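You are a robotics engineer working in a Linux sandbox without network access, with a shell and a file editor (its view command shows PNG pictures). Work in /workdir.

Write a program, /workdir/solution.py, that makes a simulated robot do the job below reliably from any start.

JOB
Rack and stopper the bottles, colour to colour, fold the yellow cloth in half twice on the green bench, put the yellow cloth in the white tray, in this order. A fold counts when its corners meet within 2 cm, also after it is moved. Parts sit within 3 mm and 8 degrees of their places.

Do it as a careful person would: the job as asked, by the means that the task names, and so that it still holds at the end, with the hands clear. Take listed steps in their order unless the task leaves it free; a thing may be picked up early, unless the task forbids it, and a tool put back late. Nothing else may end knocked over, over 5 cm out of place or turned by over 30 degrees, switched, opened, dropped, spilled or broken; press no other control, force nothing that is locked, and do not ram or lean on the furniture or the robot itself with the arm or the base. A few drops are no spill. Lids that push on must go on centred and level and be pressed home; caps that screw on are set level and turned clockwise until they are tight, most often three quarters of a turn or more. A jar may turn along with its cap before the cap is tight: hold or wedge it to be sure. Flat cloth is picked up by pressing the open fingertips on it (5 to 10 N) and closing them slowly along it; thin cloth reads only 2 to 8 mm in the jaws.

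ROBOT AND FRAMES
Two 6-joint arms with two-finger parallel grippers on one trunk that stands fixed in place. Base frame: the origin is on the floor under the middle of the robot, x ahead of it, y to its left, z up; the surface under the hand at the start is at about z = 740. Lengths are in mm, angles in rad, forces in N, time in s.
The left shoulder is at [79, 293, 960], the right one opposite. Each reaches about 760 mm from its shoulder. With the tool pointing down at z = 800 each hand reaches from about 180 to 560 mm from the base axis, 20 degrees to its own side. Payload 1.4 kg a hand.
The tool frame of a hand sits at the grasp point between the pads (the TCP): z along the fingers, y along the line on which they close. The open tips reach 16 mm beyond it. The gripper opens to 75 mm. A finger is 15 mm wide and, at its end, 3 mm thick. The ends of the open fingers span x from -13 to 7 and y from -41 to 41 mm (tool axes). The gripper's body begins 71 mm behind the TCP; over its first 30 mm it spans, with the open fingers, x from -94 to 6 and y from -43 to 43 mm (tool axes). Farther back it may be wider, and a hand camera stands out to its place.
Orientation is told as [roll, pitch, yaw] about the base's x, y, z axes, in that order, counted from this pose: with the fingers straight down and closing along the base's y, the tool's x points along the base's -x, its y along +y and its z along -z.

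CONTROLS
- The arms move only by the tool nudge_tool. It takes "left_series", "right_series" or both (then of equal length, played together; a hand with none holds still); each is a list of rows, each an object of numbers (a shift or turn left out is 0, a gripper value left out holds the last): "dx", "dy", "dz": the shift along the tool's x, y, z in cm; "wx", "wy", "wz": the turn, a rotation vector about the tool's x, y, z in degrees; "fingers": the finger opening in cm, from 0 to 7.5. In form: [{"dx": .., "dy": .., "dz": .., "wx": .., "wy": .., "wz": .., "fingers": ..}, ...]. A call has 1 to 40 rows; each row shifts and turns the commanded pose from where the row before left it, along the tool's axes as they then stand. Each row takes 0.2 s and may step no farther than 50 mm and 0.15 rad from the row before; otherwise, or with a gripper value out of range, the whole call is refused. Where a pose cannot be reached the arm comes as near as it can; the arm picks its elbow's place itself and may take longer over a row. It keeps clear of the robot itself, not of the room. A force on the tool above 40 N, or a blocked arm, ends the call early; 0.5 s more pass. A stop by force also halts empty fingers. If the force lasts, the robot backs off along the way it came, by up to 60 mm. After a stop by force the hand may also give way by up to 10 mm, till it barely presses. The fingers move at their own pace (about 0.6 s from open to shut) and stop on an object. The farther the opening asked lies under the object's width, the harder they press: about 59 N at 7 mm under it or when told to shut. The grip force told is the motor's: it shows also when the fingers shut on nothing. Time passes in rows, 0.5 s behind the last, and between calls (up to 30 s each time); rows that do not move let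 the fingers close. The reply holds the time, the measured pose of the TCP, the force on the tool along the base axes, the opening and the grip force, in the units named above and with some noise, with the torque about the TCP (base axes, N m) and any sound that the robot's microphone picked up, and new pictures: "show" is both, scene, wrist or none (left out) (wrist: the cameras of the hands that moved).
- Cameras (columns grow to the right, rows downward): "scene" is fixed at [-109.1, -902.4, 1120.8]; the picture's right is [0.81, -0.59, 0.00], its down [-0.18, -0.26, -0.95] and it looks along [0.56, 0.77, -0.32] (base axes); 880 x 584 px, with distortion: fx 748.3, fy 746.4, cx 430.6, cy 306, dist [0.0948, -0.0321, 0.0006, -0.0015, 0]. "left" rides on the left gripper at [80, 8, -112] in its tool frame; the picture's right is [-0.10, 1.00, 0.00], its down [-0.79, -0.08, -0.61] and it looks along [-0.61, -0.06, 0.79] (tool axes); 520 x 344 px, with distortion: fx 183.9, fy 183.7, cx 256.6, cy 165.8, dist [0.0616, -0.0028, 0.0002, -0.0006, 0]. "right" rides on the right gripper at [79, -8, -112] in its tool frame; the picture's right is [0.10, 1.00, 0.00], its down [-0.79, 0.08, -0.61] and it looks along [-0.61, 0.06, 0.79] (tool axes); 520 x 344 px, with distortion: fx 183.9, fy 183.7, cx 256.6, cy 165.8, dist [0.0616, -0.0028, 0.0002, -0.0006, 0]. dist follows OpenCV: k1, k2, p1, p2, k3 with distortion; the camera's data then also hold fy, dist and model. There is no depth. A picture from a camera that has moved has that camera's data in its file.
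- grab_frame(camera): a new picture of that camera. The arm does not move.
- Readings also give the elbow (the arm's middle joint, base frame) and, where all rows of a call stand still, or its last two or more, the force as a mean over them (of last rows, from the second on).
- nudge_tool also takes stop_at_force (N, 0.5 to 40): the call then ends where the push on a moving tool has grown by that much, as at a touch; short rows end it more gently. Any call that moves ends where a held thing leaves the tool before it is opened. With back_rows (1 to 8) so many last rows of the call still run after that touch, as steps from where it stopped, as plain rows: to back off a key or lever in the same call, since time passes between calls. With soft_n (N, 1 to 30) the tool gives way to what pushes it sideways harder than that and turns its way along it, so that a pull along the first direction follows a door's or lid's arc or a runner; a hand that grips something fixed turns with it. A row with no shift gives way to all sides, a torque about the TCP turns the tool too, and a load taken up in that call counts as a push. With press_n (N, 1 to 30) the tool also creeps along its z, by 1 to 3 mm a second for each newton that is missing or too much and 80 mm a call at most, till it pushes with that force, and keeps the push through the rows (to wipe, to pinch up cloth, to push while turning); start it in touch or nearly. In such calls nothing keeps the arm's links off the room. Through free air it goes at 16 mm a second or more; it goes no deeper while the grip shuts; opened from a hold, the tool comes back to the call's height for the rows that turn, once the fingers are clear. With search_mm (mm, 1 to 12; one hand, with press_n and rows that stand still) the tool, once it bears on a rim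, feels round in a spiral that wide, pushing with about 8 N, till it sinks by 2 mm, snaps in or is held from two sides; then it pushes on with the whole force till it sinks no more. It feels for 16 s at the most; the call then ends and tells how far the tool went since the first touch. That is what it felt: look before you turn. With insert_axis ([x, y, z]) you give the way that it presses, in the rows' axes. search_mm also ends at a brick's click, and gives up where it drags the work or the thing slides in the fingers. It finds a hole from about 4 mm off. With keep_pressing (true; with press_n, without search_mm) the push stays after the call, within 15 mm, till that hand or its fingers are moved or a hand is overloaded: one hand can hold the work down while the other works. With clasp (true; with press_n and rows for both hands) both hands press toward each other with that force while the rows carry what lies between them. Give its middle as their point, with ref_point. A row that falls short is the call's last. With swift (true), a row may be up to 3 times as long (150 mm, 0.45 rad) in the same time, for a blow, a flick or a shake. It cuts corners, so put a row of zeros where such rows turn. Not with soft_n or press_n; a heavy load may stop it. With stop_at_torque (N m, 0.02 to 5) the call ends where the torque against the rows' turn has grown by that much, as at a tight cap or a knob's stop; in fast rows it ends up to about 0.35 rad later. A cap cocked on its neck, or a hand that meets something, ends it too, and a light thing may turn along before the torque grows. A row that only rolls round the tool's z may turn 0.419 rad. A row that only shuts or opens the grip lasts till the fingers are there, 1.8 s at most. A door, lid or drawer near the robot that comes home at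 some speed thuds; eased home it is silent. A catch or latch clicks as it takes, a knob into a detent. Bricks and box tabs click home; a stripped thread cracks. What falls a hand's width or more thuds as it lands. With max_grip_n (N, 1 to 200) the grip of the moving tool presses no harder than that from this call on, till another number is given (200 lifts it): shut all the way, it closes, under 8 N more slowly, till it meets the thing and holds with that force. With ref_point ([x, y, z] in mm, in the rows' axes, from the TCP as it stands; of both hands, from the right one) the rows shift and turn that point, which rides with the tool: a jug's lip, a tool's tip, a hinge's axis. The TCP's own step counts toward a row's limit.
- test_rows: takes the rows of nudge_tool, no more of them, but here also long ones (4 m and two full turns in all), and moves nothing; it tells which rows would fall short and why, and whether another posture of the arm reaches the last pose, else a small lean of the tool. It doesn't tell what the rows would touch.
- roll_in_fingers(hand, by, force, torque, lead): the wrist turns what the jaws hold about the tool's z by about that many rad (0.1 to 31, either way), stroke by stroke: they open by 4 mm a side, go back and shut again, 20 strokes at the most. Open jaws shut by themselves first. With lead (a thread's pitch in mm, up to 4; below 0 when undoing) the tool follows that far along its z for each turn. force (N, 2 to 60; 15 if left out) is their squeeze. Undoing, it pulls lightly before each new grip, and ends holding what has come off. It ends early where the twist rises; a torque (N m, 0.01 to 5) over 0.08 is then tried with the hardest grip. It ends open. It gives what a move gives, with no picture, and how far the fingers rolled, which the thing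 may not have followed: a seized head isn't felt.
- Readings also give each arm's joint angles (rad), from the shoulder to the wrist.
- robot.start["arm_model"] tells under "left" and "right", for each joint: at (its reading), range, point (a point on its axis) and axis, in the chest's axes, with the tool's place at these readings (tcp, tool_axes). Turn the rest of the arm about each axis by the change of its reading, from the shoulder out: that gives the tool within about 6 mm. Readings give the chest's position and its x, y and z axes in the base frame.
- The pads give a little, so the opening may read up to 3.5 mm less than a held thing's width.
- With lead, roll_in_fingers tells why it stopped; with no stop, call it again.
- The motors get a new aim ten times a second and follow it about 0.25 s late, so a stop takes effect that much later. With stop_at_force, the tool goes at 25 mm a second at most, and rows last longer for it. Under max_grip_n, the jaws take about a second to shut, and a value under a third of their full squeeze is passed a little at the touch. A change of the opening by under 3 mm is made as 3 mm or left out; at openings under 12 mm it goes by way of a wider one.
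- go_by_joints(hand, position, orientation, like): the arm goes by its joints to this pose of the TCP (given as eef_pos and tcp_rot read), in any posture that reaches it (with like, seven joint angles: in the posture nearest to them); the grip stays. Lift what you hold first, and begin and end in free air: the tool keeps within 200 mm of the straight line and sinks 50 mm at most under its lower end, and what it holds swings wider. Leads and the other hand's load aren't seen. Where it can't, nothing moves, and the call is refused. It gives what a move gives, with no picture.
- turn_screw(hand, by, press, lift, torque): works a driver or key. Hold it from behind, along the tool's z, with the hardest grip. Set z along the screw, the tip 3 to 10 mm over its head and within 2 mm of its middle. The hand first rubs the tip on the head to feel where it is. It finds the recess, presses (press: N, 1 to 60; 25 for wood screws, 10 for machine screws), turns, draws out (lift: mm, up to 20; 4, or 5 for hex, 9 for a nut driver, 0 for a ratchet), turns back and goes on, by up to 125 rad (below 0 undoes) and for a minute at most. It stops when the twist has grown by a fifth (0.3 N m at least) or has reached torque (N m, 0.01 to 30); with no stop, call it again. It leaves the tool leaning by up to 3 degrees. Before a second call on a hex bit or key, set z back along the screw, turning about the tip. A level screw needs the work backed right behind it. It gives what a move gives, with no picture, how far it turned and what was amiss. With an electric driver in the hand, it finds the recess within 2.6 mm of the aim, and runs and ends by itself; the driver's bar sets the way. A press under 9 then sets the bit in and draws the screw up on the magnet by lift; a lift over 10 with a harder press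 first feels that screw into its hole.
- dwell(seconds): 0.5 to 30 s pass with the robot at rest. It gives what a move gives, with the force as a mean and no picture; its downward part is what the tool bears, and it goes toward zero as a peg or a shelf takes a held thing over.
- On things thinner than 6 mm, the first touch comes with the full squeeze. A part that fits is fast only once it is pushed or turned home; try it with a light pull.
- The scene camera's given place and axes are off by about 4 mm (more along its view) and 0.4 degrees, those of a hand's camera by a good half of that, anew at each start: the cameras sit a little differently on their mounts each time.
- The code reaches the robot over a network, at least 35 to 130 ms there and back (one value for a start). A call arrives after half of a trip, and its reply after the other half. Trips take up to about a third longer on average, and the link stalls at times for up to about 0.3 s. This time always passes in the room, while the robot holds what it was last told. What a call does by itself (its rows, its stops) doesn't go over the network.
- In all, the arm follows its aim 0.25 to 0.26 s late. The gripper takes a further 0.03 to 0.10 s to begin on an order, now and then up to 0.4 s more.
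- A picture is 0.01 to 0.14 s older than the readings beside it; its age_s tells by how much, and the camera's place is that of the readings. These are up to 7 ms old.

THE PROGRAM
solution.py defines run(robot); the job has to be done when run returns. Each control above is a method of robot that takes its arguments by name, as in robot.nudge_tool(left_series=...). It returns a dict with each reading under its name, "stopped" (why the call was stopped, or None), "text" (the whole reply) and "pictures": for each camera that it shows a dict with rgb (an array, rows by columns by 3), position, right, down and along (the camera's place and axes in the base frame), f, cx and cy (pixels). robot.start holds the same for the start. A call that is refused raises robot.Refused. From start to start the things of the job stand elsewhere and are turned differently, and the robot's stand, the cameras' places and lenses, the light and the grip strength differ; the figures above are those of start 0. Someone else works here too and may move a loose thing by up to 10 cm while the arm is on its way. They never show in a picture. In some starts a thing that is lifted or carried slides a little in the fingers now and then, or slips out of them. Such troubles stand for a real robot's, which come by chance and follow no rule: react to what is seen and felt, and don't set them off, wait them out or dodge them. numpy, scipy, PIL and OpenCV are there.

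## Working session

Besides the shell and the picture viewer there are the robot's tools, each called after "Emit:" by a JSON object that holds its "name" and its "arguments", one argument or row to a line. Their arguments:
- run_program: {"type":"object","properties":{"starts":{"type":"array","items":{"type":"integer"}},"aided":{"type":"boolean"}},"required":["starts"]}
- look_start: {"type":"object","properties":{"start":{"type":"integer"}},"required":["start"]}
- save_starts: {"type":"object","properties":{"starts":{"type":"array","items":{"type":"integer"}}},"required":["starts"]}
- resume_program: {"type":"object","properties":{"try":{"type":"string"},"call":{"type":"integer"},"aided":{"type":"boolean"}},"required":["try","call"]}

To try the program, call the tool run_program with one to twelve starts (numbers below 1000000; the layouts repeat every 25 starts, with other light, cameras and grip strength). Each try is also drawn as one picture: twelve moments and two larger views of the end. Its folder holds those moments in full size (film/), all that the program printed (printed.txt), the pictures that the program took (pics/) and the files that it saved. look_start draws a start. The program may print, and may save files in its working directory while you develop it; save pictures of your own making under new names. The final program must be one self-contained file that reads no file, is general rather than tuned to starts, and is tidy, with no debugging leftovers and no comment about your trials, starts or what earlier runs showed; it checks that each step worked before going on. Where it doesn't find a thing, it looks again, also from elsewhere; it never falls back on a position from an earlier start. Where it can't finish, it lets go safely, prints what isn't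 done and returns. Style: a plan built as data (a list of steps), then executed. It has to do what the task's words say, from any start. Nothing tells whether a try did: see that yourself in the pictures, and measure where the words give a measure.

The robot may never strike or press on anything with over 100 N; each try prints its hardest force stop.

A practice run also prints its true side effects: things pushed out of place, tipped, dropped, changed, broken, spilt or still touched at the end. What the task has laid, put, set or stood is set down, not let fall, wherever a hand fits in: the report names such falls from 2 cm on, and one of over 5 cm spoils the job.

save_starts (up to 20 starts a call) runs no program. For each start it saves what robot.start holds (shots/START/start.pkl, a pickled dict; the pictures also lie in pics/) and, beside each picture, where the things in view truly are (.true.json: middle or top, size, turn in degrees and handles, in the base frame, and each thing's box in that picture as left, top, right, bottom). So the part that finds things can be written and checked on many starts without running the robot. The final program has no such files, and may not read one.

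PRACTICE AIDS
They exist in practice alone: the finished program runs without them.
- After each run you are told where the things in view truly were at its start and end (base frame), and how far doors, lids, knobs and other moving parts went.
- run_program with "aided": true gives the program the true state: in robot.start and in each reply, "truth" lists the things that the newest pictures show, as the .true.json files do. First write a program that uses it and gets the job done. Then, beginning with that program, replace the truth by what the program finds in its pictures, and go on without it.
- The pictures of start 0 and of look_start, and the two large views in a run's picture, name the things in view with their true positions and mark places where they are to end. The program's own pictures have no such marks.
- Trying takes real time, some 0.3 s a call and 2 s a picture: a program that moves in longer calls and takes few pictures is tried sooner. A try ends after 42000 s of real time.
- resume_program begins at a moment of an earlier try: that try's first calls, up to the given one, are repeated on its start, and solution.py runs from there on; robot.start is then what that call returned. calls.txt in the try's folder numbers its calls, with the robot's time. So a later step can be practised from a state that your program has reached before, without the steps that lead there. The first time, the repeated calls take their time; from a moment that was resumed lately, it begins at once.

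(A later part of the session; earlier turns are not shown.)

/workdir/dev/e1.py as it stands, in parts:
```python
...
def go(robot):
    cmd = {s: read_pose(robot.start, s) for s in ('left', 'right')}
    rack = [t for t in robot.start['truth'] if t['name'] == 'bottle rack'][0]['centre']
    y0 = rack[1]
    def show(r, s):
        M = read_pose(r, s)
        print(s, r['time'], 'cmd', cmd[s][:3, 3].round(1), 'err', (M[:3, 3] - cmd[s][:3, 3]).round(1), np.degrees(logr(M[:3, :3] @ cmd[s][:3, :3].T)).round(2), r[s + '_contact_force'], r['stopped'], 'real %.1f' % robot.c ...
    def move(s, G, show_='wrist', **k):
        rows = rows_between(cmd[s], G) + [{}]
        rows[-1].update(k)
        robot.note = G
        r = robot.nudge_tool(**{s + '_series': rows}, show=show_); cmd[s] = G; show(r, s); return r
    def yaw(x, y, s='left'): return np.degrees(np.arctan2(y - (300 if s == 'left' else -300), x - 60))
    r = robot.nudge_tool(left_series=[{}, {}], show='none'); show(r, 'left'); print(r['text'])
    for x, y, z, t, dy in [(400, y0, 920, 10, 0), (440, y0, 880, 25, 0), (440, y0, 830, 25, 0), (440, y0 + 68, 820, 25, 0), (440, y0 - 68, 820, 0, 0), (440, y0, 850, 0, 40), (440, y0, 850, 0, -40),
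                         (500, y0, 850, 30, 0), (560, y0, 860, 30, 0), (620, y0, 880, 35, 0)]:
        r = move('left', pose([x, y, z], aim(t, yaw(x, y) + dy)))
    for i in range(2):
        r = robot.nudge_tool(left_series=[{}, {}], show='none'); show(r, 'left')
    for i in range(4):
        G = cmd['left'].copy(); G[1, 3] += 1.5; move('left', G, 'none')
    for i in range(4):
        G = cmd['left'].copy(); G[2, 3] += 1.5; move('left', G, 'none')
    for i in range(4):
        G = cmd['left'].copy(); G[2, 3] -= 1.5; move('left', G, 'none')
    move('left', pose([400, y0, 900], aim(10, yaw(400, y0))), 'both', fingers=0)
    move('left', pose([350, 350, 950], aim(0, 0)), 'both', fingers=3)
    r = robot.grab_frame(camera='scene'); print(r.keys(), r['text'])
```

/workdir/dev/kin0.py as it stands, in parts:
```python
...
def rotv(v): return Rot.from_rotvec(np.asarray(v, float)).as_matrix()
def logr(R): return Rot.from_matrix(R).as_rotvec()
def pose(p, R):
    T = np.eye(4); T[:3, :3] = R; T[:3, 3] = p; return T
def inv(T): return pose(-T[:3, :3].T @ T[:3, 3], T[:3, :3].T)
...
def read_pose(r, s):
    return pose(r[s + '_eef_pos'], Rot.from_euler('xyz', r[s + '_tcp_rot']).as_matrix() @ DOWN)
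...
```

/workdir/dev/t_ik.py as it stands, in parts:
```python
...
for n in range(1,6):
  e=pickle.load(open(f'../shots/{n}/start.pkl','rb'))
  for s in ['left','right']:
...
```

View /workdir/pics/a.png

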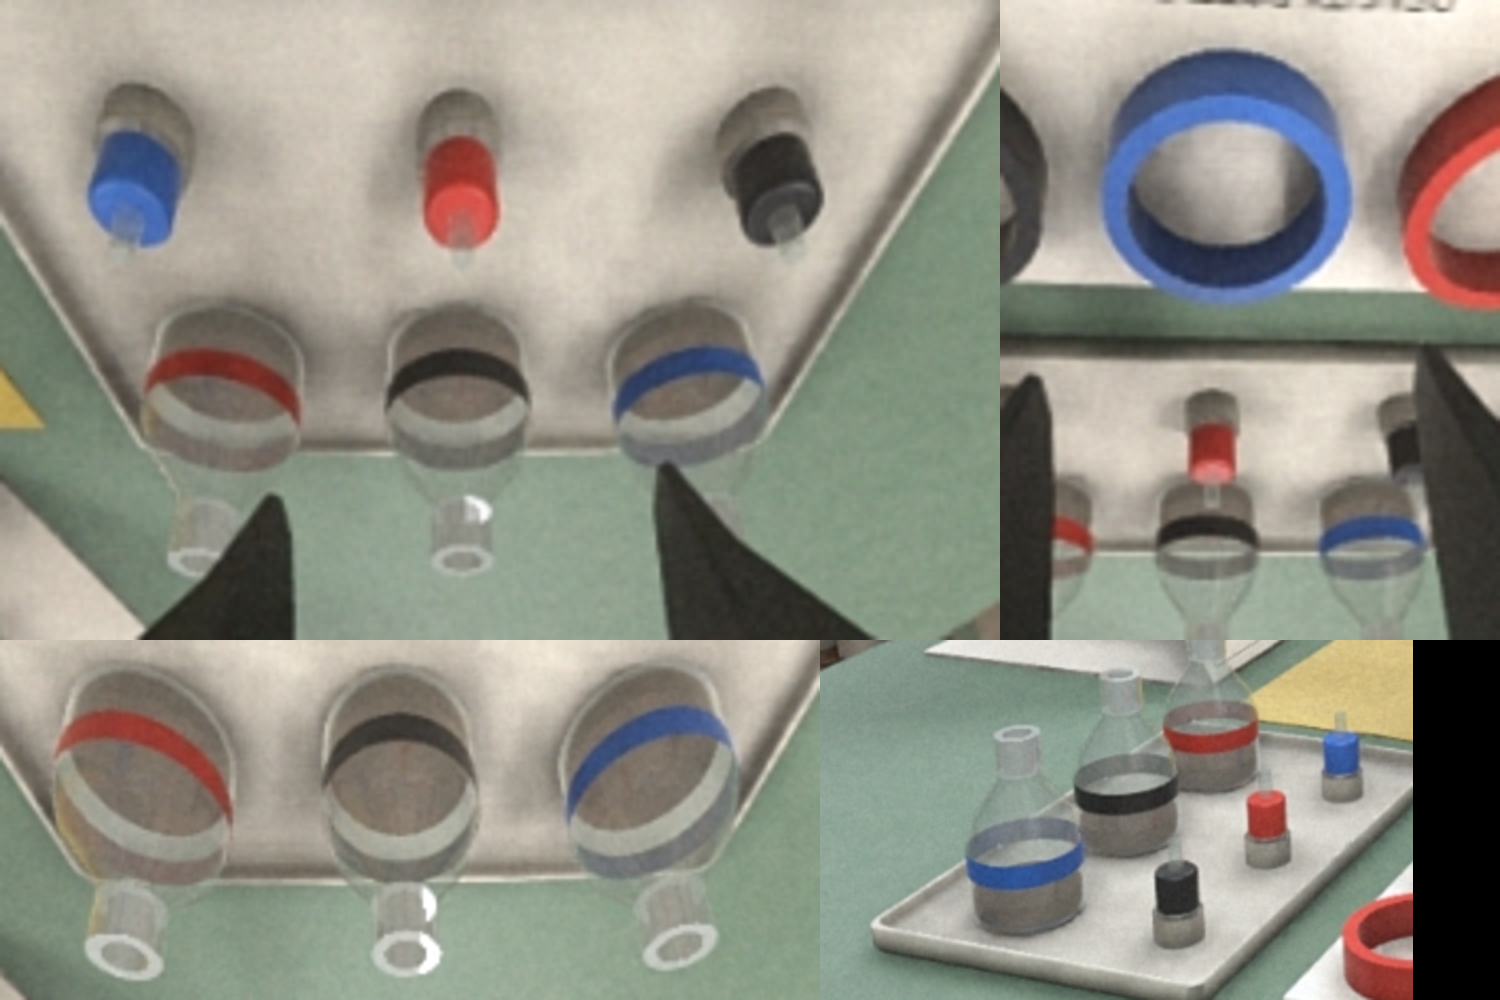

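```bash
cd /workdir && cat > dev/vis0.py <<'EOF'
from kin0 import *
import cv2
from scipy.ndimage import map_coordinates, gaussian_filter1d
from scipy.optimize import least_squares
np.set_printoptions(suppress=True,linewidth=200,precision=2)
class View:
    def __init__(s, pic):
        s.rgb = pic['rgb'].astype(np.float32)
        R = np.column_stack([pic['right'], pic['down'], pic['along']]); u, _, v = np.linalg.svd(R)
        s.T = pose(pic['position'], u @ v); s.T0 = s.T.copy()
        s.f = np.array([pic['f'], pic['fy']]); s.c = np.array([pic['cx'], pic['cy']]); s.dist = np.array(pic['dist'], float)
    def project(s, P, T=None):
        T = s.T if T is None else T
        X = (np.asarray(P, float) - T[:3, 3]) @ T[:3, :3]
        z = np.maximum(X[..., 2], 1.0); x = X[..., 0] / z; y = X[..., 1] / z
        k1, k2, p1, p2, k3 = s.dist; r = np.minimum(x * x + y * y, 4.0); g = 1 + r * (k1 + r * (k2 + r * k3))
        return np.stack([x * g + 2 * p1 * x * y + p2 * (r + 2 * x * x), y * g + p1 * (r + 2 * y * y) + 2 * p2 * x * y], -1) * s.f + s.c
    def rays(s, uv):
        K = np.array([[s.f[0], 0, s.c[0]], [0, s.f[1], s.c[1]], [0, 0, 1]])
        n = cv2.undistortPointsIter(np.asarray(uv, float).reshape(-1, 1, 2), K, s.dist, None, None, (3, 20, 1e-6)).reshape(-1, 2)
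        return np.c_[n, np.ones(len(n))] @ s.T[:3, :3].T
    def on_plane(s, uv, z):
        d = s.rays(uv); return s.T[:3, 3] + d * ((z - s.T[2, 3]) / d[:, 2])[:, None]
def shift(T, x): return pose(T[:3, 3] + x[:3], rotv(x[3:6]) @ T[:3, :3])
SCORE = {'red': [1, -.6, -.6], 'blue': [-1, -.1, .8], 'black': [-.4, -.4, -.3]}
def circ(r, z, a): return np.c_[r * np.cos(a), r * np.sin(a), np.full(len(a), z)]
def outline(kind, eye, D, step=8):
    """list of (tag, radius key, z key, angles, sign of inward in z, sign in r)"""
    a0 = np.arctan2(eye[1], eye[0]); d = np.hypot(eye[0], eye[1])
    a = a0 + np.radians(np.arange(-180, 180, step) + step / 2)
    def facing(r): return d * np.cos(a - a0) - r
    out = []
    if kind == 'ring':
        f = facing(D['ro']); out += [('ro', 'r1', a[f < -0.05*d], 0, -1), ('ro', 'r0', a[f > 0.05*d], 1, -1)]
        h = D['r1'] - D['r0']
        top = circ(D['ri'], D['r1'], a); t = (D['r0'] - eye[2]) / (D['r1'] - eye[2]); hit = eye + (top - eye) * t
        out += [('ri', 'r1', a[np.hypot(hit[:, 0], hit[:, 1]) < D['ri'] - 1.5], 0, 1)]
        bot = circ(D['ri'], D['r0'], a); hit = eye + (bot - eye) / t
        out += [('ri', 'r0', a[np.hypot(hit[:, 0], hit[:, 1]) < D['ri'] - 1.5], 1, 1)]
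    if kind == 'bottle':
        f = facing(D['rb']); out += [('rb', 'b0', a[f > 0.12*d], 1, 0), ('rb', 'b1', a[f > 0.12*d], -1, 0)]
    if kind == 'stopper':
        a = a[::2]; f = facing(D['rs'])
        out += [('rs', 's0', a[f > 0.1*d], 1, -1), ('rs', 's1', a[(f < 0) & (f > -0.75*d-D['rs'])], 0, -1)]
    return out
def edges(v, T, kind, colour, D, reach):
    eye = (inv(T) @ np.r_[v.T[:3, 3], 1])[:3]; res = []
    S = v.rgb @ np.array(SCORE[colour], np.float32)
    W = lambda P: P @ T[:3, :3].T + T[:3, 3]
    items = []
    for rk, zk, a, sz, sr in outline(kind, eye, D):
        if len(a): items.append((rk, zk, zk, np.zeros(len(a)), a, circ(D[rk], D[zk], a), circ(D[rk], D[zk], a + .01), circ(D[rk] + .3 * sr, D[zk] + .3 * sz, a)))
    rk, z0, z1 = {'ring': ('ro', 'r0', 'r1'), 'bottle': ('rb', 'b0', 'b1'), 'stopper': ('rs', 's0', 's1')}[kind]
    d = np.hypot(*eye[:2])
    if d > 1.5 * D[rk] and kind != 'bottle':
        for sg in (-1, 1):
            a = np.full(4, np.arctan2(eye[1], eye[0]) + sg * np.arccos(D[rk] / d)); fr = np.linspace(.2, .8, 4)
            P = circ(D[rk], 0, a); P[:, 2] = D[z0] + fr * (D[z1] - D[z0])
            items.append((rk, z0, z1, fr, a, P, P + [0, 0, .1], P * [.98, .98, 1]))
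    for rk, z0, z1, fr, a, P, Pt, Pi in items:
        p = v.project(W(P)); t = v.project(W(Pt)) - p; n = np.c_[-t[:, 1], t[:, 0]]; n /= np.linalg.norm(n, axis=1)[:, None]
        n *= np.sign(((v.project(W(Pi)) - p) * n).sum(1))[:, None]
        o = np.arange(-reach - 1.5, reach + 1.51, .25); q = p[:, None] + o[None, :, None] * n[:, None]
        tt = np.c_[-n[:, 1], n[:, 0]][:, None]
        prof = sum(map_coordinates(S, [(q + k * tt)[..., 1], (q + k * tt)[..., 0]], order=1, mode='nearest') for k in (-1, 0, 1)) / 3
        g = gaussian_filter1d(prof, 2.6, axis=1, order=1, mode='nearest') * 4
        k = np.argmax(g[:, 6:-6], 1) + 6; i = np.arange(len(k))
        g0, g1, g2 = g[i, k - 1], g[i, k], g[i, k + 1]
        off = o[k] + .25 * np.clip(.5 * (g0 - g2) / np.minimum(g0 - 2 * g1 + g2, -1e-6), -1, 1)
        ok = (g1 > 7) & (g1 >= g0) & (g1 >= g2) & (p > 3).all(1) & (p < np.array(S.shape[::-1]) - 4).all(1)
        if hasattr(v, 'hid'):
            pi = np.clip(p.round().astype(int), 0, np.array(S.shape[::-1]) - 1); ok &= ~v.hid[pi[:, 1], pi[:, 0]]
        for j in np.where(ok)[0]: res.append((rk, z0, z1, fr[j], a[j], p[j] + off[j] * n[j], n[j]))
    return res
def pack(es):
    return dict(rk=[e[0] for e in es], z0=[e[1] for e in es], z1=[e[2] for e in es], fr=np.array([e[3] for e in es]), a=np.array([e[4] for e in es]), q=np.array([e[5] for e in es]).reshape(-1,2), n=np.array([e[6] for e in es]).reshape(-1,2))
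def pts(E, D):
    r = np.array([D[k] for k in E['rk']]); z0 = np.array([D[k] for k in E['z0']]); z1 = np.array([D[k] for k in E['z1']])
    return np.c_[r * np.cos(E['a']), r * np.sin(E['a']), z0 + E['fr'] * (z1 - z0)]
EOF
cat > dev/cal1.py <<'EOF'
from vis0 import *
import sys
L=pickle.load(open(sys.argv[1],'rb'))
tr={t['name']:t for t in L[0][2]['truth']}
D=dict(ro=30,ri=23.5,r0=8,r1=26,rb=22.5,b0=27,b1=36,rs=7.5,s0=12,s1=28,sp=68)
rack=np.array(tr['bottle rack']['centre'])
def parts(D,X=None):
    P=[]
    for i,c in enumerate(['black','blue','red']):
        P.append(('ring',c,np.array([rack[0],rack[1]+(i-1)*D['sp'],740.])))
        P.append(('bottle',c,np.r_[tr[c+' density bottle']['centre'][:2],744.]))
        P.append(('stopper',c,np.r_[tr[c+' stopper']['centre'][:2],744.]))
    return P
V=[];Q=[]
for name,k,r,dt,G in L:
    if 'left' in r.get('pictures',{}) and r['left_grip_width']>70 and name!='start':
        v=View(r['pictures']['left']); v.r=r
        m=np.zeros((344,520),np.uint8)
        cv2.fillPoly(m,[np.array([[207,138],[218,142],[218,250],[255,222],[313,222],[300,135],[312,133],[345,172],[415,230],[340,344],[190,344],[115,232],[180,172]])],1)
        v.hid=m>0; V.append(v)
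def blobs(v):
    out={}
    for c in ['red','blue']:
        r,g,b=v.rgb.transpose(2,0,1)
        m=((r>1.6*g)&(r>1.6*b)&(r>70)) if c=='red' else ((b>1.5*r)&(b>1.25*g)&(b>60))
        out[c]=cv2.GaussianBlur(m.astype(np.float32),(0,0),2)
    return out
def coarse(v,x0):
    B=blobs(v); best=None
    a=np.radians(np.arange(-180,180,20))
    S={c:[] for c in B}
    for kind,c,p in parts(D):
        if c in B:
            if kind=='ring': S[c]+=list(p+circ(27,26,a))
            if kind=='bottle': S[c]+=list(p+circ(22.5,31,np.radians([140,160,180,200,220])))
            if kind=='stopper': S[c]+=[p+[0,0,z] for z in (16,20,24)]
    def sc(x):
        T=shift(v.T0,x); return sum(map_coordinates(B[c],v.project(np.array(S[c]),T).T[::-1],order=1).sum() for c in B)
    rng=np.random.default_rng(0); x=x0.copy(); s=sc(x)
    for i in range(3000):
        y=x+rng.normal(size=6)*np.r_[6,6,6,.04,.04,.04]*(1-i/3100)*rng.random()
        t=sc(y)
        if t>s: x,s=y,t
    return x
x=np.zeros(6)
for v in V:
    x=coarse(v,x*0); v.T=shift(v.T0,x)
keys=[k for k in D if k not in('r1',)]
for it,reach in enumerate([4,3,2,1.5,1.5]):
    E=[[pack(edges(v,pose(p,np.eye(3)),kind,c,D,reach)) for kind,c,p in parts(D)] for v in V]
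    T0=[v.T.copy() for v in V]
    def res(x,split=False):
        d=dict(D); d.update(zip(keys,x[:len(keys)])); out=[]; o=len(keys); bias=x[o:o+3]; pp=x[o+3:o+5]; o+=5
        for i,v in enumerate(V):
            T=shift(T0[i],x[o+6*i:o+6*i+6]*[1,1,1,.01,.01,.01]); rr=[]
            for (kind,c,p),e in zip(parts(d),E[i]):
                if len(e['a']): rr.append(((v.project(p+pts(e,d),T)+pp*0-e['q'])*e['n']).sum(1)+bias[['black','blue','red'].index(c)])
            out.append(np.concatenate(rr))
        return out if split else np.concatenate(out)
    x0=np.r_[[D[k] for k in keys],0,0,0,0,0,np.zeros(6*len(V))]
    s=least_squares(res,x0,loss='cauchy',f_scale=.25*reach,max_nfev=12)
    D.update(zip(keys,s.x)); o=len(keys)+5
    for i,v in enumerate(V): v.T=shift(T0[i],s.x[o+6*i:o+6*i+6]*[1,1,1,.01,.01,.01])
    print({k:round(float(x),2) for k,x in D.items()},s.x[o-5:o],[round(float(np.median(np.abs(r))),2) for r in res(s.x,True)])
for v in V:
    M=read_pose(v.r,'left'); Tt=v.T@inv(v.T0)@M
    print(M[:3,3],'tcp err',Tt[:3,3]-M[:3,3],'rot',np.degrees(logr(Tt[:3,:3]@M[:3,:3].T)),'tool',np.degrees(logr(M[:3,:3].T@Tt[:3,:3])), (inv(M)@v.T0)[:3,3])
im=[]
for v,e in list(zip(V,E))[2:10:2]:
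    I=cv2.resize(v.rgb.astype(np.uint8),None,fx=2,fy=2,interpolation=cv2.INTER_CUBIC)
    for (kind,c,p),ee in zip(parts(D),e):
        if len(ee['a']):
            for q in v.project(p+pts(ee,D)): cv2.circle(I,tuple(((q+.25)*2).round().astype(int)),1,(0,255,0),-1)
    im.append(I[:450,120:920])
cv2.imwrite('../pics/a.png',np.vstack([np.hstack(im[:2]),np.hstack(im[2:4])])[...,::-1])
EOF
cd dev; time python3 cal1.py ../runs/002_start5/log.pkl
```

```text
{'ro': 28.13, 'ri': 23.59, 'r0': 9.58, 'r1': 26.0, 'rb': 21.9, 'b0': 20.83, 'b1': 30.27, 'rs': 8.14, 's0': 12.09, 's1': 25.78, 'sp': 71.02} [-0.02 -0.06 -0.01 -0.    0.  ] [0.21, 0.26, 0.31, 0.65, 0.26, 0.27, 0.36, 0.43, 0.19, 0.17]
{'ro': 28.02, 'ri': 23.25, 'r0': 9.85, 'r1': 26.0, 'rb': 21.96, 'b0': 17.46, 'b1': 27.24, 'rs': 8.29, 's0': 9.48, 's1': 23.96, 'sp': 70.36} [ 0.04  0.01  0.05 -0.    0.  ] [0.13, 0.12, 0.11, 0.13, 0.18, 0.16, 0.21, 0.23, 0.12, 0.15]
{'ro': 28.08, 'ri': 22.88, 'r0': 10.02, 'r1': 26.0, 'rb': 22.24, 'b0': 14.81, 'b1': 25.06, 'rs': 8.35, 's0': 7.7, 's1': 22.29, 'sp': 70.3} [   0.11    0.08    0.12 1411.78 1561.69] [0.11, 0.09, 0.1, 0.14, 0.14, 0.16, 0.17, 0.17, 0.1, 0.08]
{'ro': 28.17, 'ri': 22.93, 'r0': 9.98, 'r1': 26.0, 'rb': 22.33, 'b0': 15.14, 'b1': 25.4, 'rs': 8.36, 's0': 7.96, 's1': 22.51, 'sp': 70.5} [    0.12     0.08     0.13 -3132.88   949.19] [0.1, 0.09, 0.1, 0.14, 0.13, 0.14, 0.14, 0.16, 0.1, 0.08]
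{'ro': 28.18, 'ri': 22.94, 'r0': 9.97, 'r1': 26.0, 'rb': 22.35, 'b0': 15.19, 'b1': 25.46, 'rs': 8.36, 's0': 8.0, 's1': 22.53, 'sp': 70.53} [    0.12     0.09     0.13  -566.81 -2087.71] [0.1, 0.09, 0.1, 0.14, 0.13, 0.14, 0.13, 0.16, 0.11, 0.07]
[394.8 358.8 921. ] tcp err [-4.71 -1.85 -6.79] rot [-2.23  3.98 -0.94] tool [1.64 4.32 0.64] [  79.7     7.37 -111.67]
[439.3 361.2 876.6] tcp err [ -4.14  -2.12 -10.93] rot [-1.86  4.89 -1.08] tool [1.41 5.13 0.54] [  79.9     7.66 -111.74]
[443.6 362.  836.9] tcp err [-3.26 -2.5  -9.56] rot [-1.76  5.25 -1.08] tool [1.28 5.47 0.57] [  79.91    7.63 -111.64]
[437.3 424.5 821.9] tcp err [ -1.91 -10.14  -9.37] rot [-2.49  5.23 -1.2 ] tool [1.2  5.74 0.77] [  79.74    7.56 -111.93]
[439.9 294.6 822.8] tcp err [-2.88  3.1  -0.34] rot [-1.21  4.15 -0.9 ] tool [1.25 4.13 0.91] [  79.69    7.51 -111.58]
[437.5 358.2 842.3] tcp err [-3.92 -3.75 -3.02] rot [-2.57  3.65 -1.42] tool [-1.03  4.33  1.47] [  79.95    7.46 -111.72]
[438.8 361.8 845.3] tcp err [-4.17 -2.78 -3.58] rot [-1.67  3.77 -0.48] tool [3.33 2.42 0.51] [  79.77    7.43 -111.52]
[498.6 357.2 843.5] tcp err [ -4.93  -3.71 -12.11] rot [-1.54  5.18 -1.44] tool [1.48 5.33 0.81] [  79.68    7.37 -111.77]
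[559.9 361.  863.5] tcp err [ -2.58  -1.47 -14.76] rot [-1.34  4.45 -1.04] tool [1.19 4.59 0.49] [  79.59    7.83 -111.95]
[618.8 361.8 884.5] tcp err [ -1.5   -0.6  -16.19] rot [-1.26  5.25 -1.1 ] tool [1.16 5.36 0.5 ] [  79.92    7.9  -111.79]
real	0m14.506s
user	0m18.571s
sys	0m0.148s
```

View /workdir/pics/a.png

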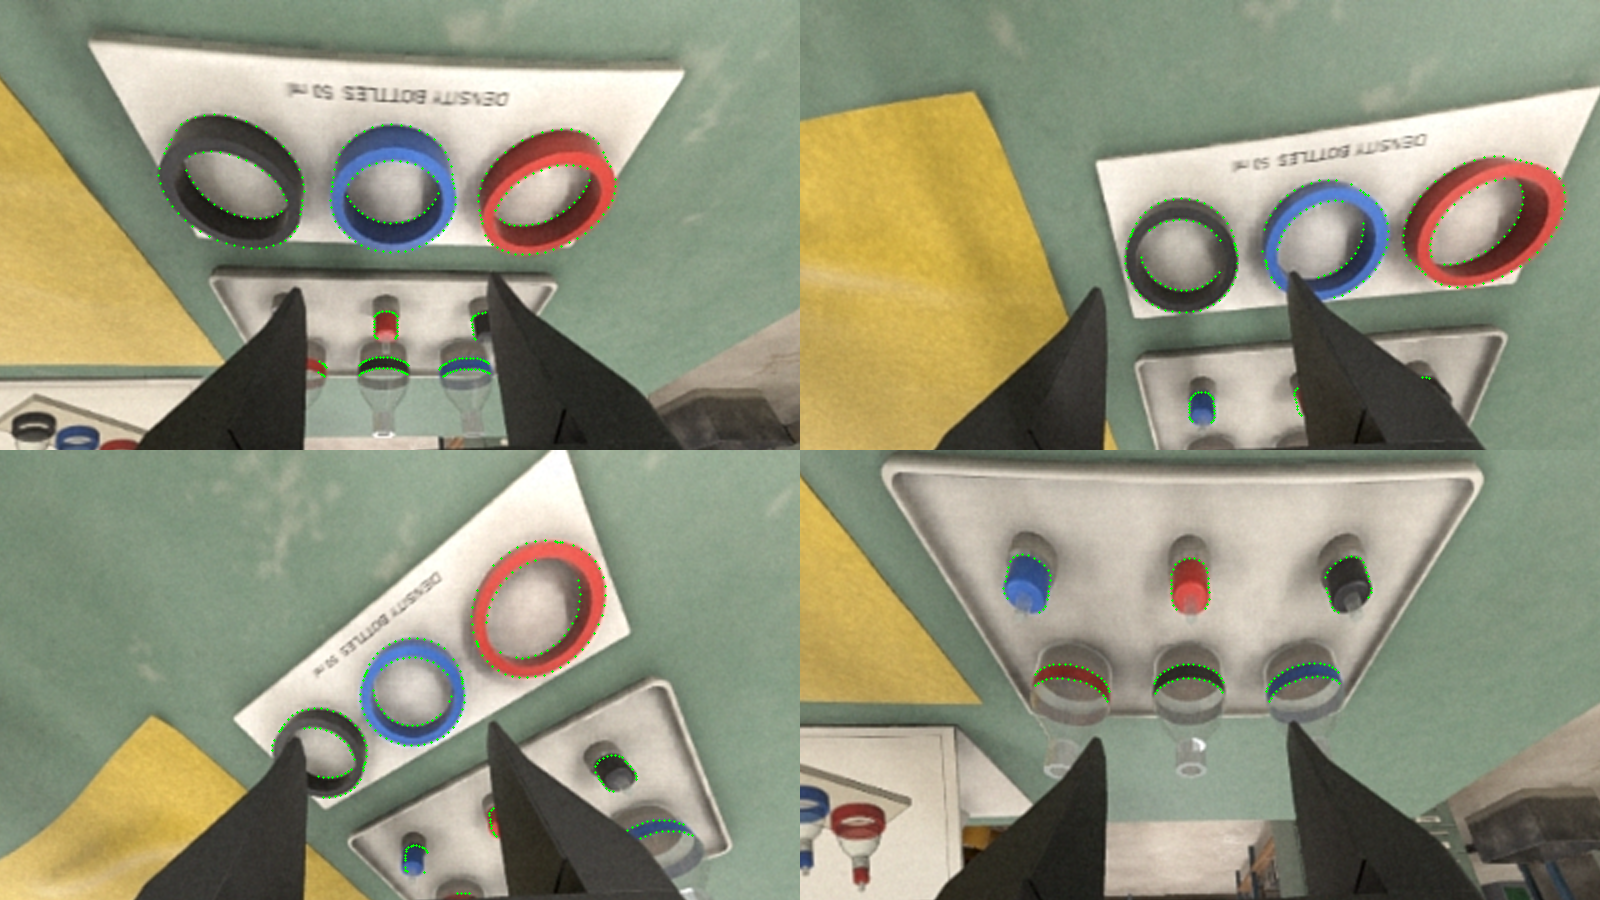

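```bash
cd /workdir/dev && cat > cal2.py <<'EOF'
from vis0 import *
import json
exec(open('cal1.py').read().split("V=[];Q=[]")[0].split("import sys")[1].replace("sys.argv[1]","'../runs/002_start5/log.pkl'"))
D.update(ro=28.2,ri=23,r0=10,b0=19,b1=29,rs=8.4,s0=11,s1=25,sp=70.5)
for n in [5,1,8,7,0,13,11]:
    d=pickle.load(open(f'../shots/{n}/start.pkl','rb'))
    tr={t['name']:t for t in json.load(open(f'../shots/{n}/pics/000_scene.true.json'))['things']}
    rack=np.array(tr['bottle rack']['centre'])
    v=View(d['pictures']['scene'])
    exec("def blobs"+open('cal1.py').read().split("def blobs")[1].split("x=np.zeros(6)")[0].replace("6,6,6,.04,.04,.04","0,0,0,.004,.004,.002"))
    v.T=shift(v.T0,coarse(v,np.zeros(6)))
    Dn=dict(D); keys=['ro','ri','r0','rb','b0','b1','rs','s0','s1','sp']
    for reach in [2.5,2,1.5,1.5]:
        E=[pack(edges(v,pose(p,np.eye(3)),kind,c,Dn,reach)) for kind,c,p in parts(Dn)]
        x00=np.r_[v.T[:3,3]-v.T0[:3,3],logr(v.T[:3,:3]@v.T0[:3,:3].T)*100]
        def res(x):
            dd=dict(Dn); dd.update(zip(keys,x[6:])); T=shift(v.T0,x[:6]*[1,1,1,.01,.01,.01])
            return np.concatenate([((v.project(p+pts(e,dd),T)-e['q'])*e['n']).sum(1)+.1 for (kind,c,p),e in zip(parts(dd),E) if len(e['a'])]+[x[:3]/4*.5,x[3:6]/.7*.5])
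        s=least_squares(res,np.r_[x00,[Dn[k] for k in keys]],loss='cauchy',f_scale=.3)
        Dn.update(zip(keys,s.x[6:])); v.T=shift(v.T0,s.x[:6]*[1,1,1,.01,.01,.01])
    print(n,s.x[:6],{k:round(float(x),1) for k,x in Dn.items()},np.median(np.abs(s.fun)).round(2))
    if n==5:
        Z=4;I=cv2.resize(v.rgb.astype(np.uint8),None,fx=Z,fy=Z,interpolation=cv2.INTER_CUBIC)
        def dots(P,col):
            for q in v.project(P): cv2.circle(I,tuple(((q+.5)*Z-.5).round().astype(int)),1,col,-1)
        a=np.radians(np.arange(0,360,10))
        for (kind,c,p),ee in zip(parts(Dn),E):
            dots(p+pts(ee,Dn),(0,255,0))
            if kind=='bottle': dots(p+circ(22,0,a),(255,0,255)); dots(p+circ(8.5,78,a),(255,0,255)); dots(p+circ(22,38,a),(255,255,0)); dots(p+circ(8.5,62,a),(255,255,0))
            if kind=='stopper': dots(p+circ(2,42,a),(255,0,255))
        cv2.imwrite('../pics/a.png',I[350*Z:575*Z,90*Z:380*Z,::-1])
EOF
time python3 cal2.py
```

```text
5 [-13.28   6.82   0.23   0.49  -0.53   0.58] {'ro': 29.3, 'ri': 24.1, 'r0': 9.4, 'r1': 26.0, 'rb': -26788306.1, 'b0': 16639761.3, 'b1': -488207.2, 'rs': 7.6, 's0': 5.6, 's1': 231.3, 'sp': 73.0} 0.33
1 [-9.15 -0.57  8.36  0.01 -0.04 -0.34] {'ro': 28.6, 'ri': -389989322163.8, 'r0': 10.2, 'r1': 26.0, 'rb': 24.8, 'b0': 10.6, 'b1': 24.2, 'rs': 12.4, 's0': 10.3, 's1': 13.9, 'sp': 71.1} 0.14
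8 [ 0.91 -1.02  2.1   0.   -0.17 -0.16] {'ro': 28.5, 'ri': 910.8, 'r0': 10.0, 'r1': 26.0, 'rb': 32.6, 'b0': 16.1, 'b1': 25.4, 'rs': 13.0, 's0': 14.7, 's1': 25.3, 'sp': 72.2} 0.11
7 [-15.63 -31.35  30.75  -1.38   0.29  -0.66] {'ro': 29.6, 'ri': 23.7, 'r0': 10.7, 'r1': 26.0, 'rb': 20.8, 'b0': 3.7, 'b1': 31.2, 'rs': 8.6, 's0': -1.4, 's1': 28.4, 'sp': 73.7} 0.16
0 [-37.16 -10.06  13.64  -0.5   -1.62  -1.55] {'ro': 29.3, 'ri': -120865.5, 'r0': 9.4, 'r1': 26.0, 'rb': 20.5, 'b0': 21.7, 'b1': 31.9, 'rs': 9.1, 's0': -0.2, 's1': 21.1, 'sp': 71.4} 0.12
13 [-0.46  0.21  3.7   0.23  0.03 -0.07] {'ro': 28.7, 'ri': 25.5, 'r0': 9.9, 'r1': 26.0, 'rb': 27.6, 'b0': 11.4, 'b1': 21.2, 'rs': 3.7, 's0': -2.9, 's1': 25.5, 'sp': 72.7} 0.15
11 [-42.06 -27.27  12.81  -0.27  -0.55  -0.8 ] {'ro': 29.4, 'ri': 1969.8, 'r0': 9.3, 'r1': 26.0, 'rb': 20.6, 'b0': 21.3, 'b1': 31.6, 'rs': 8.9, 's0': -0.7, 's1': 29.4, 'sp': 72.4} 0.11
real	0m5.067s
user	0m5.148s
sys	0m0.120s
```

View /workdir/pics/a.png

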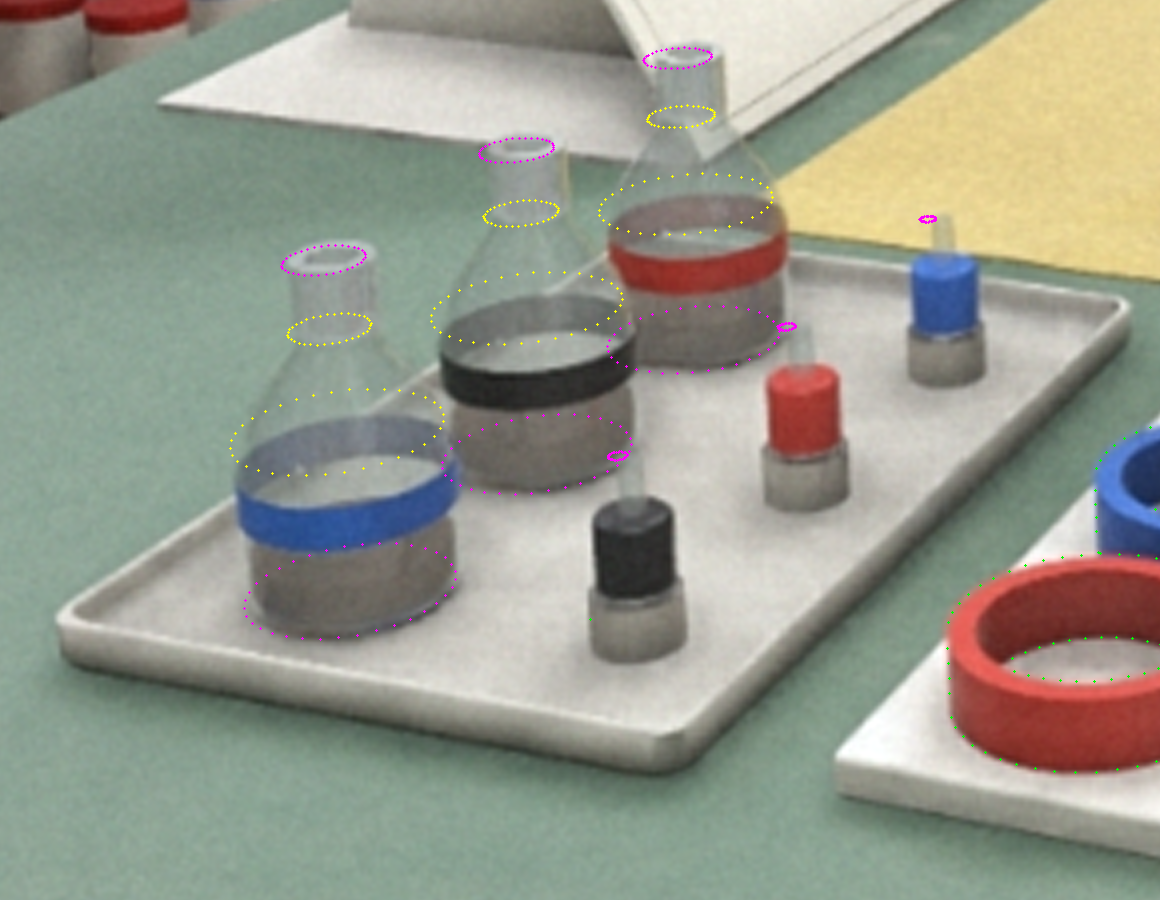

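```bash
cd /workdir/dev && cat > cal3.py <<'EOF'
import sys
sys.argv=['', '../runs/002_start5/log.pkl']
src=open('cal1.py').read()
exec(src.split("x=np.zeros(6)")[0])
D.update(ro=28.8,ri=23.5,r0=10,rb=22.4,b0=20,b1=30,rs=8.4,s0=12,s1=26,sp=72)
for v in V: v.T=shift(v.T0,coarse(v,np.zeros(6)))
sv=View(L[0][2]['pictures']['scene'])
# hand-picked points of the scene view
uv=np.array([[333,254],[528,147],[687,54],[634,449],[800,322],[943,216]])/4+[90-.375,350-.375]
P=np.array([[620,432,822],[620,360,822],[620,288,822],[550,432,786],[550,360,786],[550,288,786.]])
s=least_squares(lambda x:np.r_[(sv.project(P,shift(sv.T0,x))-uv).ravel()/.5,x[:3]/4,x[3:]/.007],np.zeros(6)); print(s.x*[1,1,1,57,57,57],s.fun)
sv.T=shift(sv.T0,s.x); V.append(sv)
for free in (['ro','ri','r0','rb','b0','b1','rs','s0','s1'],['ro','ri','r0','rb','b0','b1','rs','s0','s1','sp','f','cx','cy','k1']):
  keys=free; D.setdefault('f',0);D.setdefault('cx',0);D.setdefault('cy',0);D.setdefault('k1',0)
  for v in V:
    if not hasattr(v,'f0'): v.f0=v.f.copy(); v.c0=v.c.copy(); v.d0=v.dist.copy()
  for it,reach in enumerate([3,2,1.5,1.5]):
    E=[[pack(edges(v,pose(p,np.eye(3)),kind,c,D,reach)) for kind,c,p in parts(D)] for v in V]
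    T0=[v.T.copy() for v in V]
    def res(x,split=False):
        d=dict(D); d.update(zip(keys,x[:len(keys)])); out=[]; o=len(keys); bias=x[o:o+2]; o+=2
        for i,v in enumerate(V):
            if v is not sv: v.f=v.f0+d['f']; v.c=v.c0+[d['cx'],d['cy']]; v.dist=v.d0+[d['k1']/100,0,0,0,0]
            T=shift(T0[i],x[o+6*i:o+6*i+6]*[1,1,1,.01,.01,.01]); rr=[]
            for (kind,c,p),e in zip(parts(d),E[i]):
                if len(e['a']): rr.append(((v.project(p+pts(e,d),T)-e['q'])*e['n']).sum(1)+bias[int(v is sv)])
            out.append(np.concatenate(rr))
        return out if split else np.concatenate(out)
    x0=np.r_[[D[k] for k in keys],0,0,np.zeros(6*len(V))]
    s=least_squares(res,x0,loss='cauchy',f_scale=.2*reach,max_nfev=15)
    D.update(zip(keys,s.x)); o=len(keys)+2
    for i,v in enumerate(V): v.T=shift(T0[i],s.x[o+6*i:o+6*i+6]*[1,1,1,.01,.01,.01])
  print({k:round(float(x),2) for k,x in D.items()},s.x[o-2:o],[round(float(np.median(np.abs(r))),2) for r in res(s.x,True)],s.cost)
  for v in V[:-1]:
    M=read_pose(v.r,'left'); Tt=v.T@inv(v.T0)@M
    print(M[:3,3],'tcp err',Tt[:3,3]-M[:3,3],'rot',np.degrees(logr(Tt[:3,:3]@M[:3,:3].T)),'tool',np.degrees(logr(M[:3,:3].T@Tt[:3,:3])))
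  print('scene',sv.T[:3,3]-sv.T0[:3,3],np.degrees(logr(sv.T[:3,:3]@sv.T0[:3,:3].T)))
EOF
time python3 cal3.py
```

```text
[-2.38  4.26 -6.26  0.04 -0.26  0.02] [ 0.83  0.1  -0.34 -1.27  0.41 -0.54 -0.52  1.56  0.56  0.43 -0.98 -0.34 -0.6   1.06 -1.57  0.1  -0.64  0.04]
{'ro': 28.75, 'ri': 23.39, 'r0': 9.73, 'r1': 26.0, 'rb': 22.41, 'b0': 17.19, 'b1': 27.47, 'rs': 8.33, 's0': 10.51, 's1': 25.49, 'sp': 72.0, 'f': 0.0, 'cx': 0.0, 'cy': 0.0, 'k1': 0.0} [0.09 0.27] [0.12, 0.1, 0.09, 0.11, 0.12, 0.12, 0.13, 0.15, 0.1, 0.07, 0.27] 70.23274181254584
[394.8 358.8 921. ] tcp err [-6.68 -2.08 -1.13] rot [-2.21  4.33 -0.91] tool [1.55 4.65 0.62]
[439.3 361.2 876.6] tcp err [-6.48 -2.31 -7.15] rot [-1.84  4.94 -1.06] tool [1.38 5.17 0.53]
[443.6 362.  836.9] tcp err [-5.75 -2.64 -6.66] rot [-1.76  5.13 -1.07] tool [1.29 5.35 0.56]
[437.3 424.5 821.9] tcp err [-4.14 -9.39 -7.06] rot [-2.61  5.01 -1.39] tool [1.43 5.57 0.86]
[439.9 294.6 822.8] tcp err [-4.16  1.91  2.84] rot [-1.06  4.17 -0.75] tool [1.1  4.15 0.77]
[437.5 358.2 842.3] tcp err [-4.72 -5.48  1.02] rot [-2.21  3.96 -1.04] tool [-1.51  4.27  1.08]
[438.8 361.8 845.3] tcp err [-4.99 -1.39  0.35] rot [-1.89  4.04 -0.69] tool [3.66 2.55 0.72]
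[498.6 357.2 843.5] tcp err [-6.31 -3.89 -9.23] rot [-1.54  5.17 -1.42] tool [1.47 5.32 0.8 ]
[559.9 361.  863.5] tcp err [ -1.28  -1.47 -12.18] rot [-1.35  5.31 -1.02] tool [1.1  5.44 0.53]
[618.8 361.8 884.5] tcp err [ -1.01  -0.58 -14.29] rot [-1.28  5.55 -1.1 ] tool [1.15 5.66 0.52]
scene [ 0.37 -2.29  0.62] [0.37 0.82 0.39]
{'ro': 28.67, 'ri': 23.26, 'r0': 9.77, 'r1': 26.0, 'rb': 22.43, 'b0': 15.9, 'b1': 26.14, 'rs': 8.44, 's0': 9.02, 's1': 23.35, 'sp': 71.59, 'f': 3.79, 'cx': 0.11, 'cy': -0.6, 'k1': 0.8} [0.13 0.02] [0.11, 0.1, 0.09, 0.11, 0.12, 0.13, 0.12, 0.15, 0.1, 0.09, 0.26] 65.63367417711831
[394.8 358.8 921. ] tcp err [-10.02  -1.99   1.39] rot [-2.24  4.56 -0.91] tool [1.54 4.89 0.62]
[439.3 361.2 876.6] tcp err [-8.86 -2.36 -6.23] rot [-1.85  5.44 -1.03] tool [1.3  5.66 0.53]
[443.6 362.  836.9] tcp err [-8.02 -2.74 -5.9 ] rot [-1.74  5.58 -1.02] tool [1.19 5.79 0.55]
[437.3 424.5 821.9] tcp err [ -6.34 -10.01  -6.27] rot [-2.71  5.39 -1.39] tool [1.41 5.96 0.87]
[439.9 294.6 822.8] tcp err [-6.27  2.42  4.71] rot [-0.87  4.3  -0.68] tool [0.91 4.29 0.7 ]
[437.5 358.2 842.3] tcp err [-6.44 -6.64  2.96] rot [-2.42  3.95 -1.24] tool [-1.36  4.42  1.28]
[438.8 361.8 845.3] tcp err [-6.63  0.15  2.3 ] rot [-1.76  4.17 -0.66] tool [3.61 2.73 0.69]
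[498.6 357.2 843.5] tcp err [-8.2  -3.84 -9.27] rot [-1.51  5.73 -1.36] tool [1.36 5.87 0.79]
[559.9 361.  863.5] tcp err [ -4.9   -1.52 -12.52] rot [-1.33  5.4  -0.99] tool [1.06 5.53 0.52]
[618.8 361.8 884.5] tcp err [ -4.37  -0.56 -14.63] rot [-1.28  5.75 -1.09] tool [1.12 5.87 0.52]
scene [-12.39  -0.38  16.08] [1.   1.34 1.12]
real	0m34.226s
user	0m44.660s
sys	0m0.100s
```

```bash
cd /workdir/dev && sed -e "s/^for free in .*/for free in (['ro','ri','r0','rb','b0','b1','rs','s0','s1'],):/" cal3.py > cal4.py && cat >> cal4.py <<'EOF'
def draw(v,Ev,Z,box):
        I=cv2.resize(v.rgb.astype(np.uint8),None,fx=Z,fy=Z,interpolation=cv2.INTER_CUBIC)
        def dots(P,col):
            for q in v.project(P): cv2.circle(I,tuple(((q+.5)*Z-.5).round().astype(int)),1,col,-1)
        a=np.radians(np.arange(0,360,15))
        for (kind,c,p),ee in zip(parts(D),Ev):
            if len(ee['a']): dots(p+pts(ee,D),(0,255,0))
            if kind=='bottle': dots(p+circ(22,0,a),(255,0,255)); dots(p+circ(8.5,78,a),(255,0,255))
            if kind=='stopper': dots(p+circ(2,42,a),(255,0,255)); dots(p+circ(9,0,a),(255,0,255))
        for z in (0,10):
          for sx in (-45,45):
            for sy in (-108,108): dots(np.array([[rack[0]+sx,rack[1]+sy,740+z]]),(255,0,0))
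        return I[box[1]*Z:box[3]*Z,box[0]*Z:box[2]*Z,::-1]
A=draw(sv,E[-1],4,(90,355,490,575)); B=draw(V[8],E[8],4,(170,45,370,175)); C=draw(V[1],E[1],4,(165,75,365,205))
cv2.imwrite('../pics/a.png',np.vstack([A,np.hstack([B,C])]))
EOF
python3 cal4.py >/dev/null
```

```text
(no output)
```

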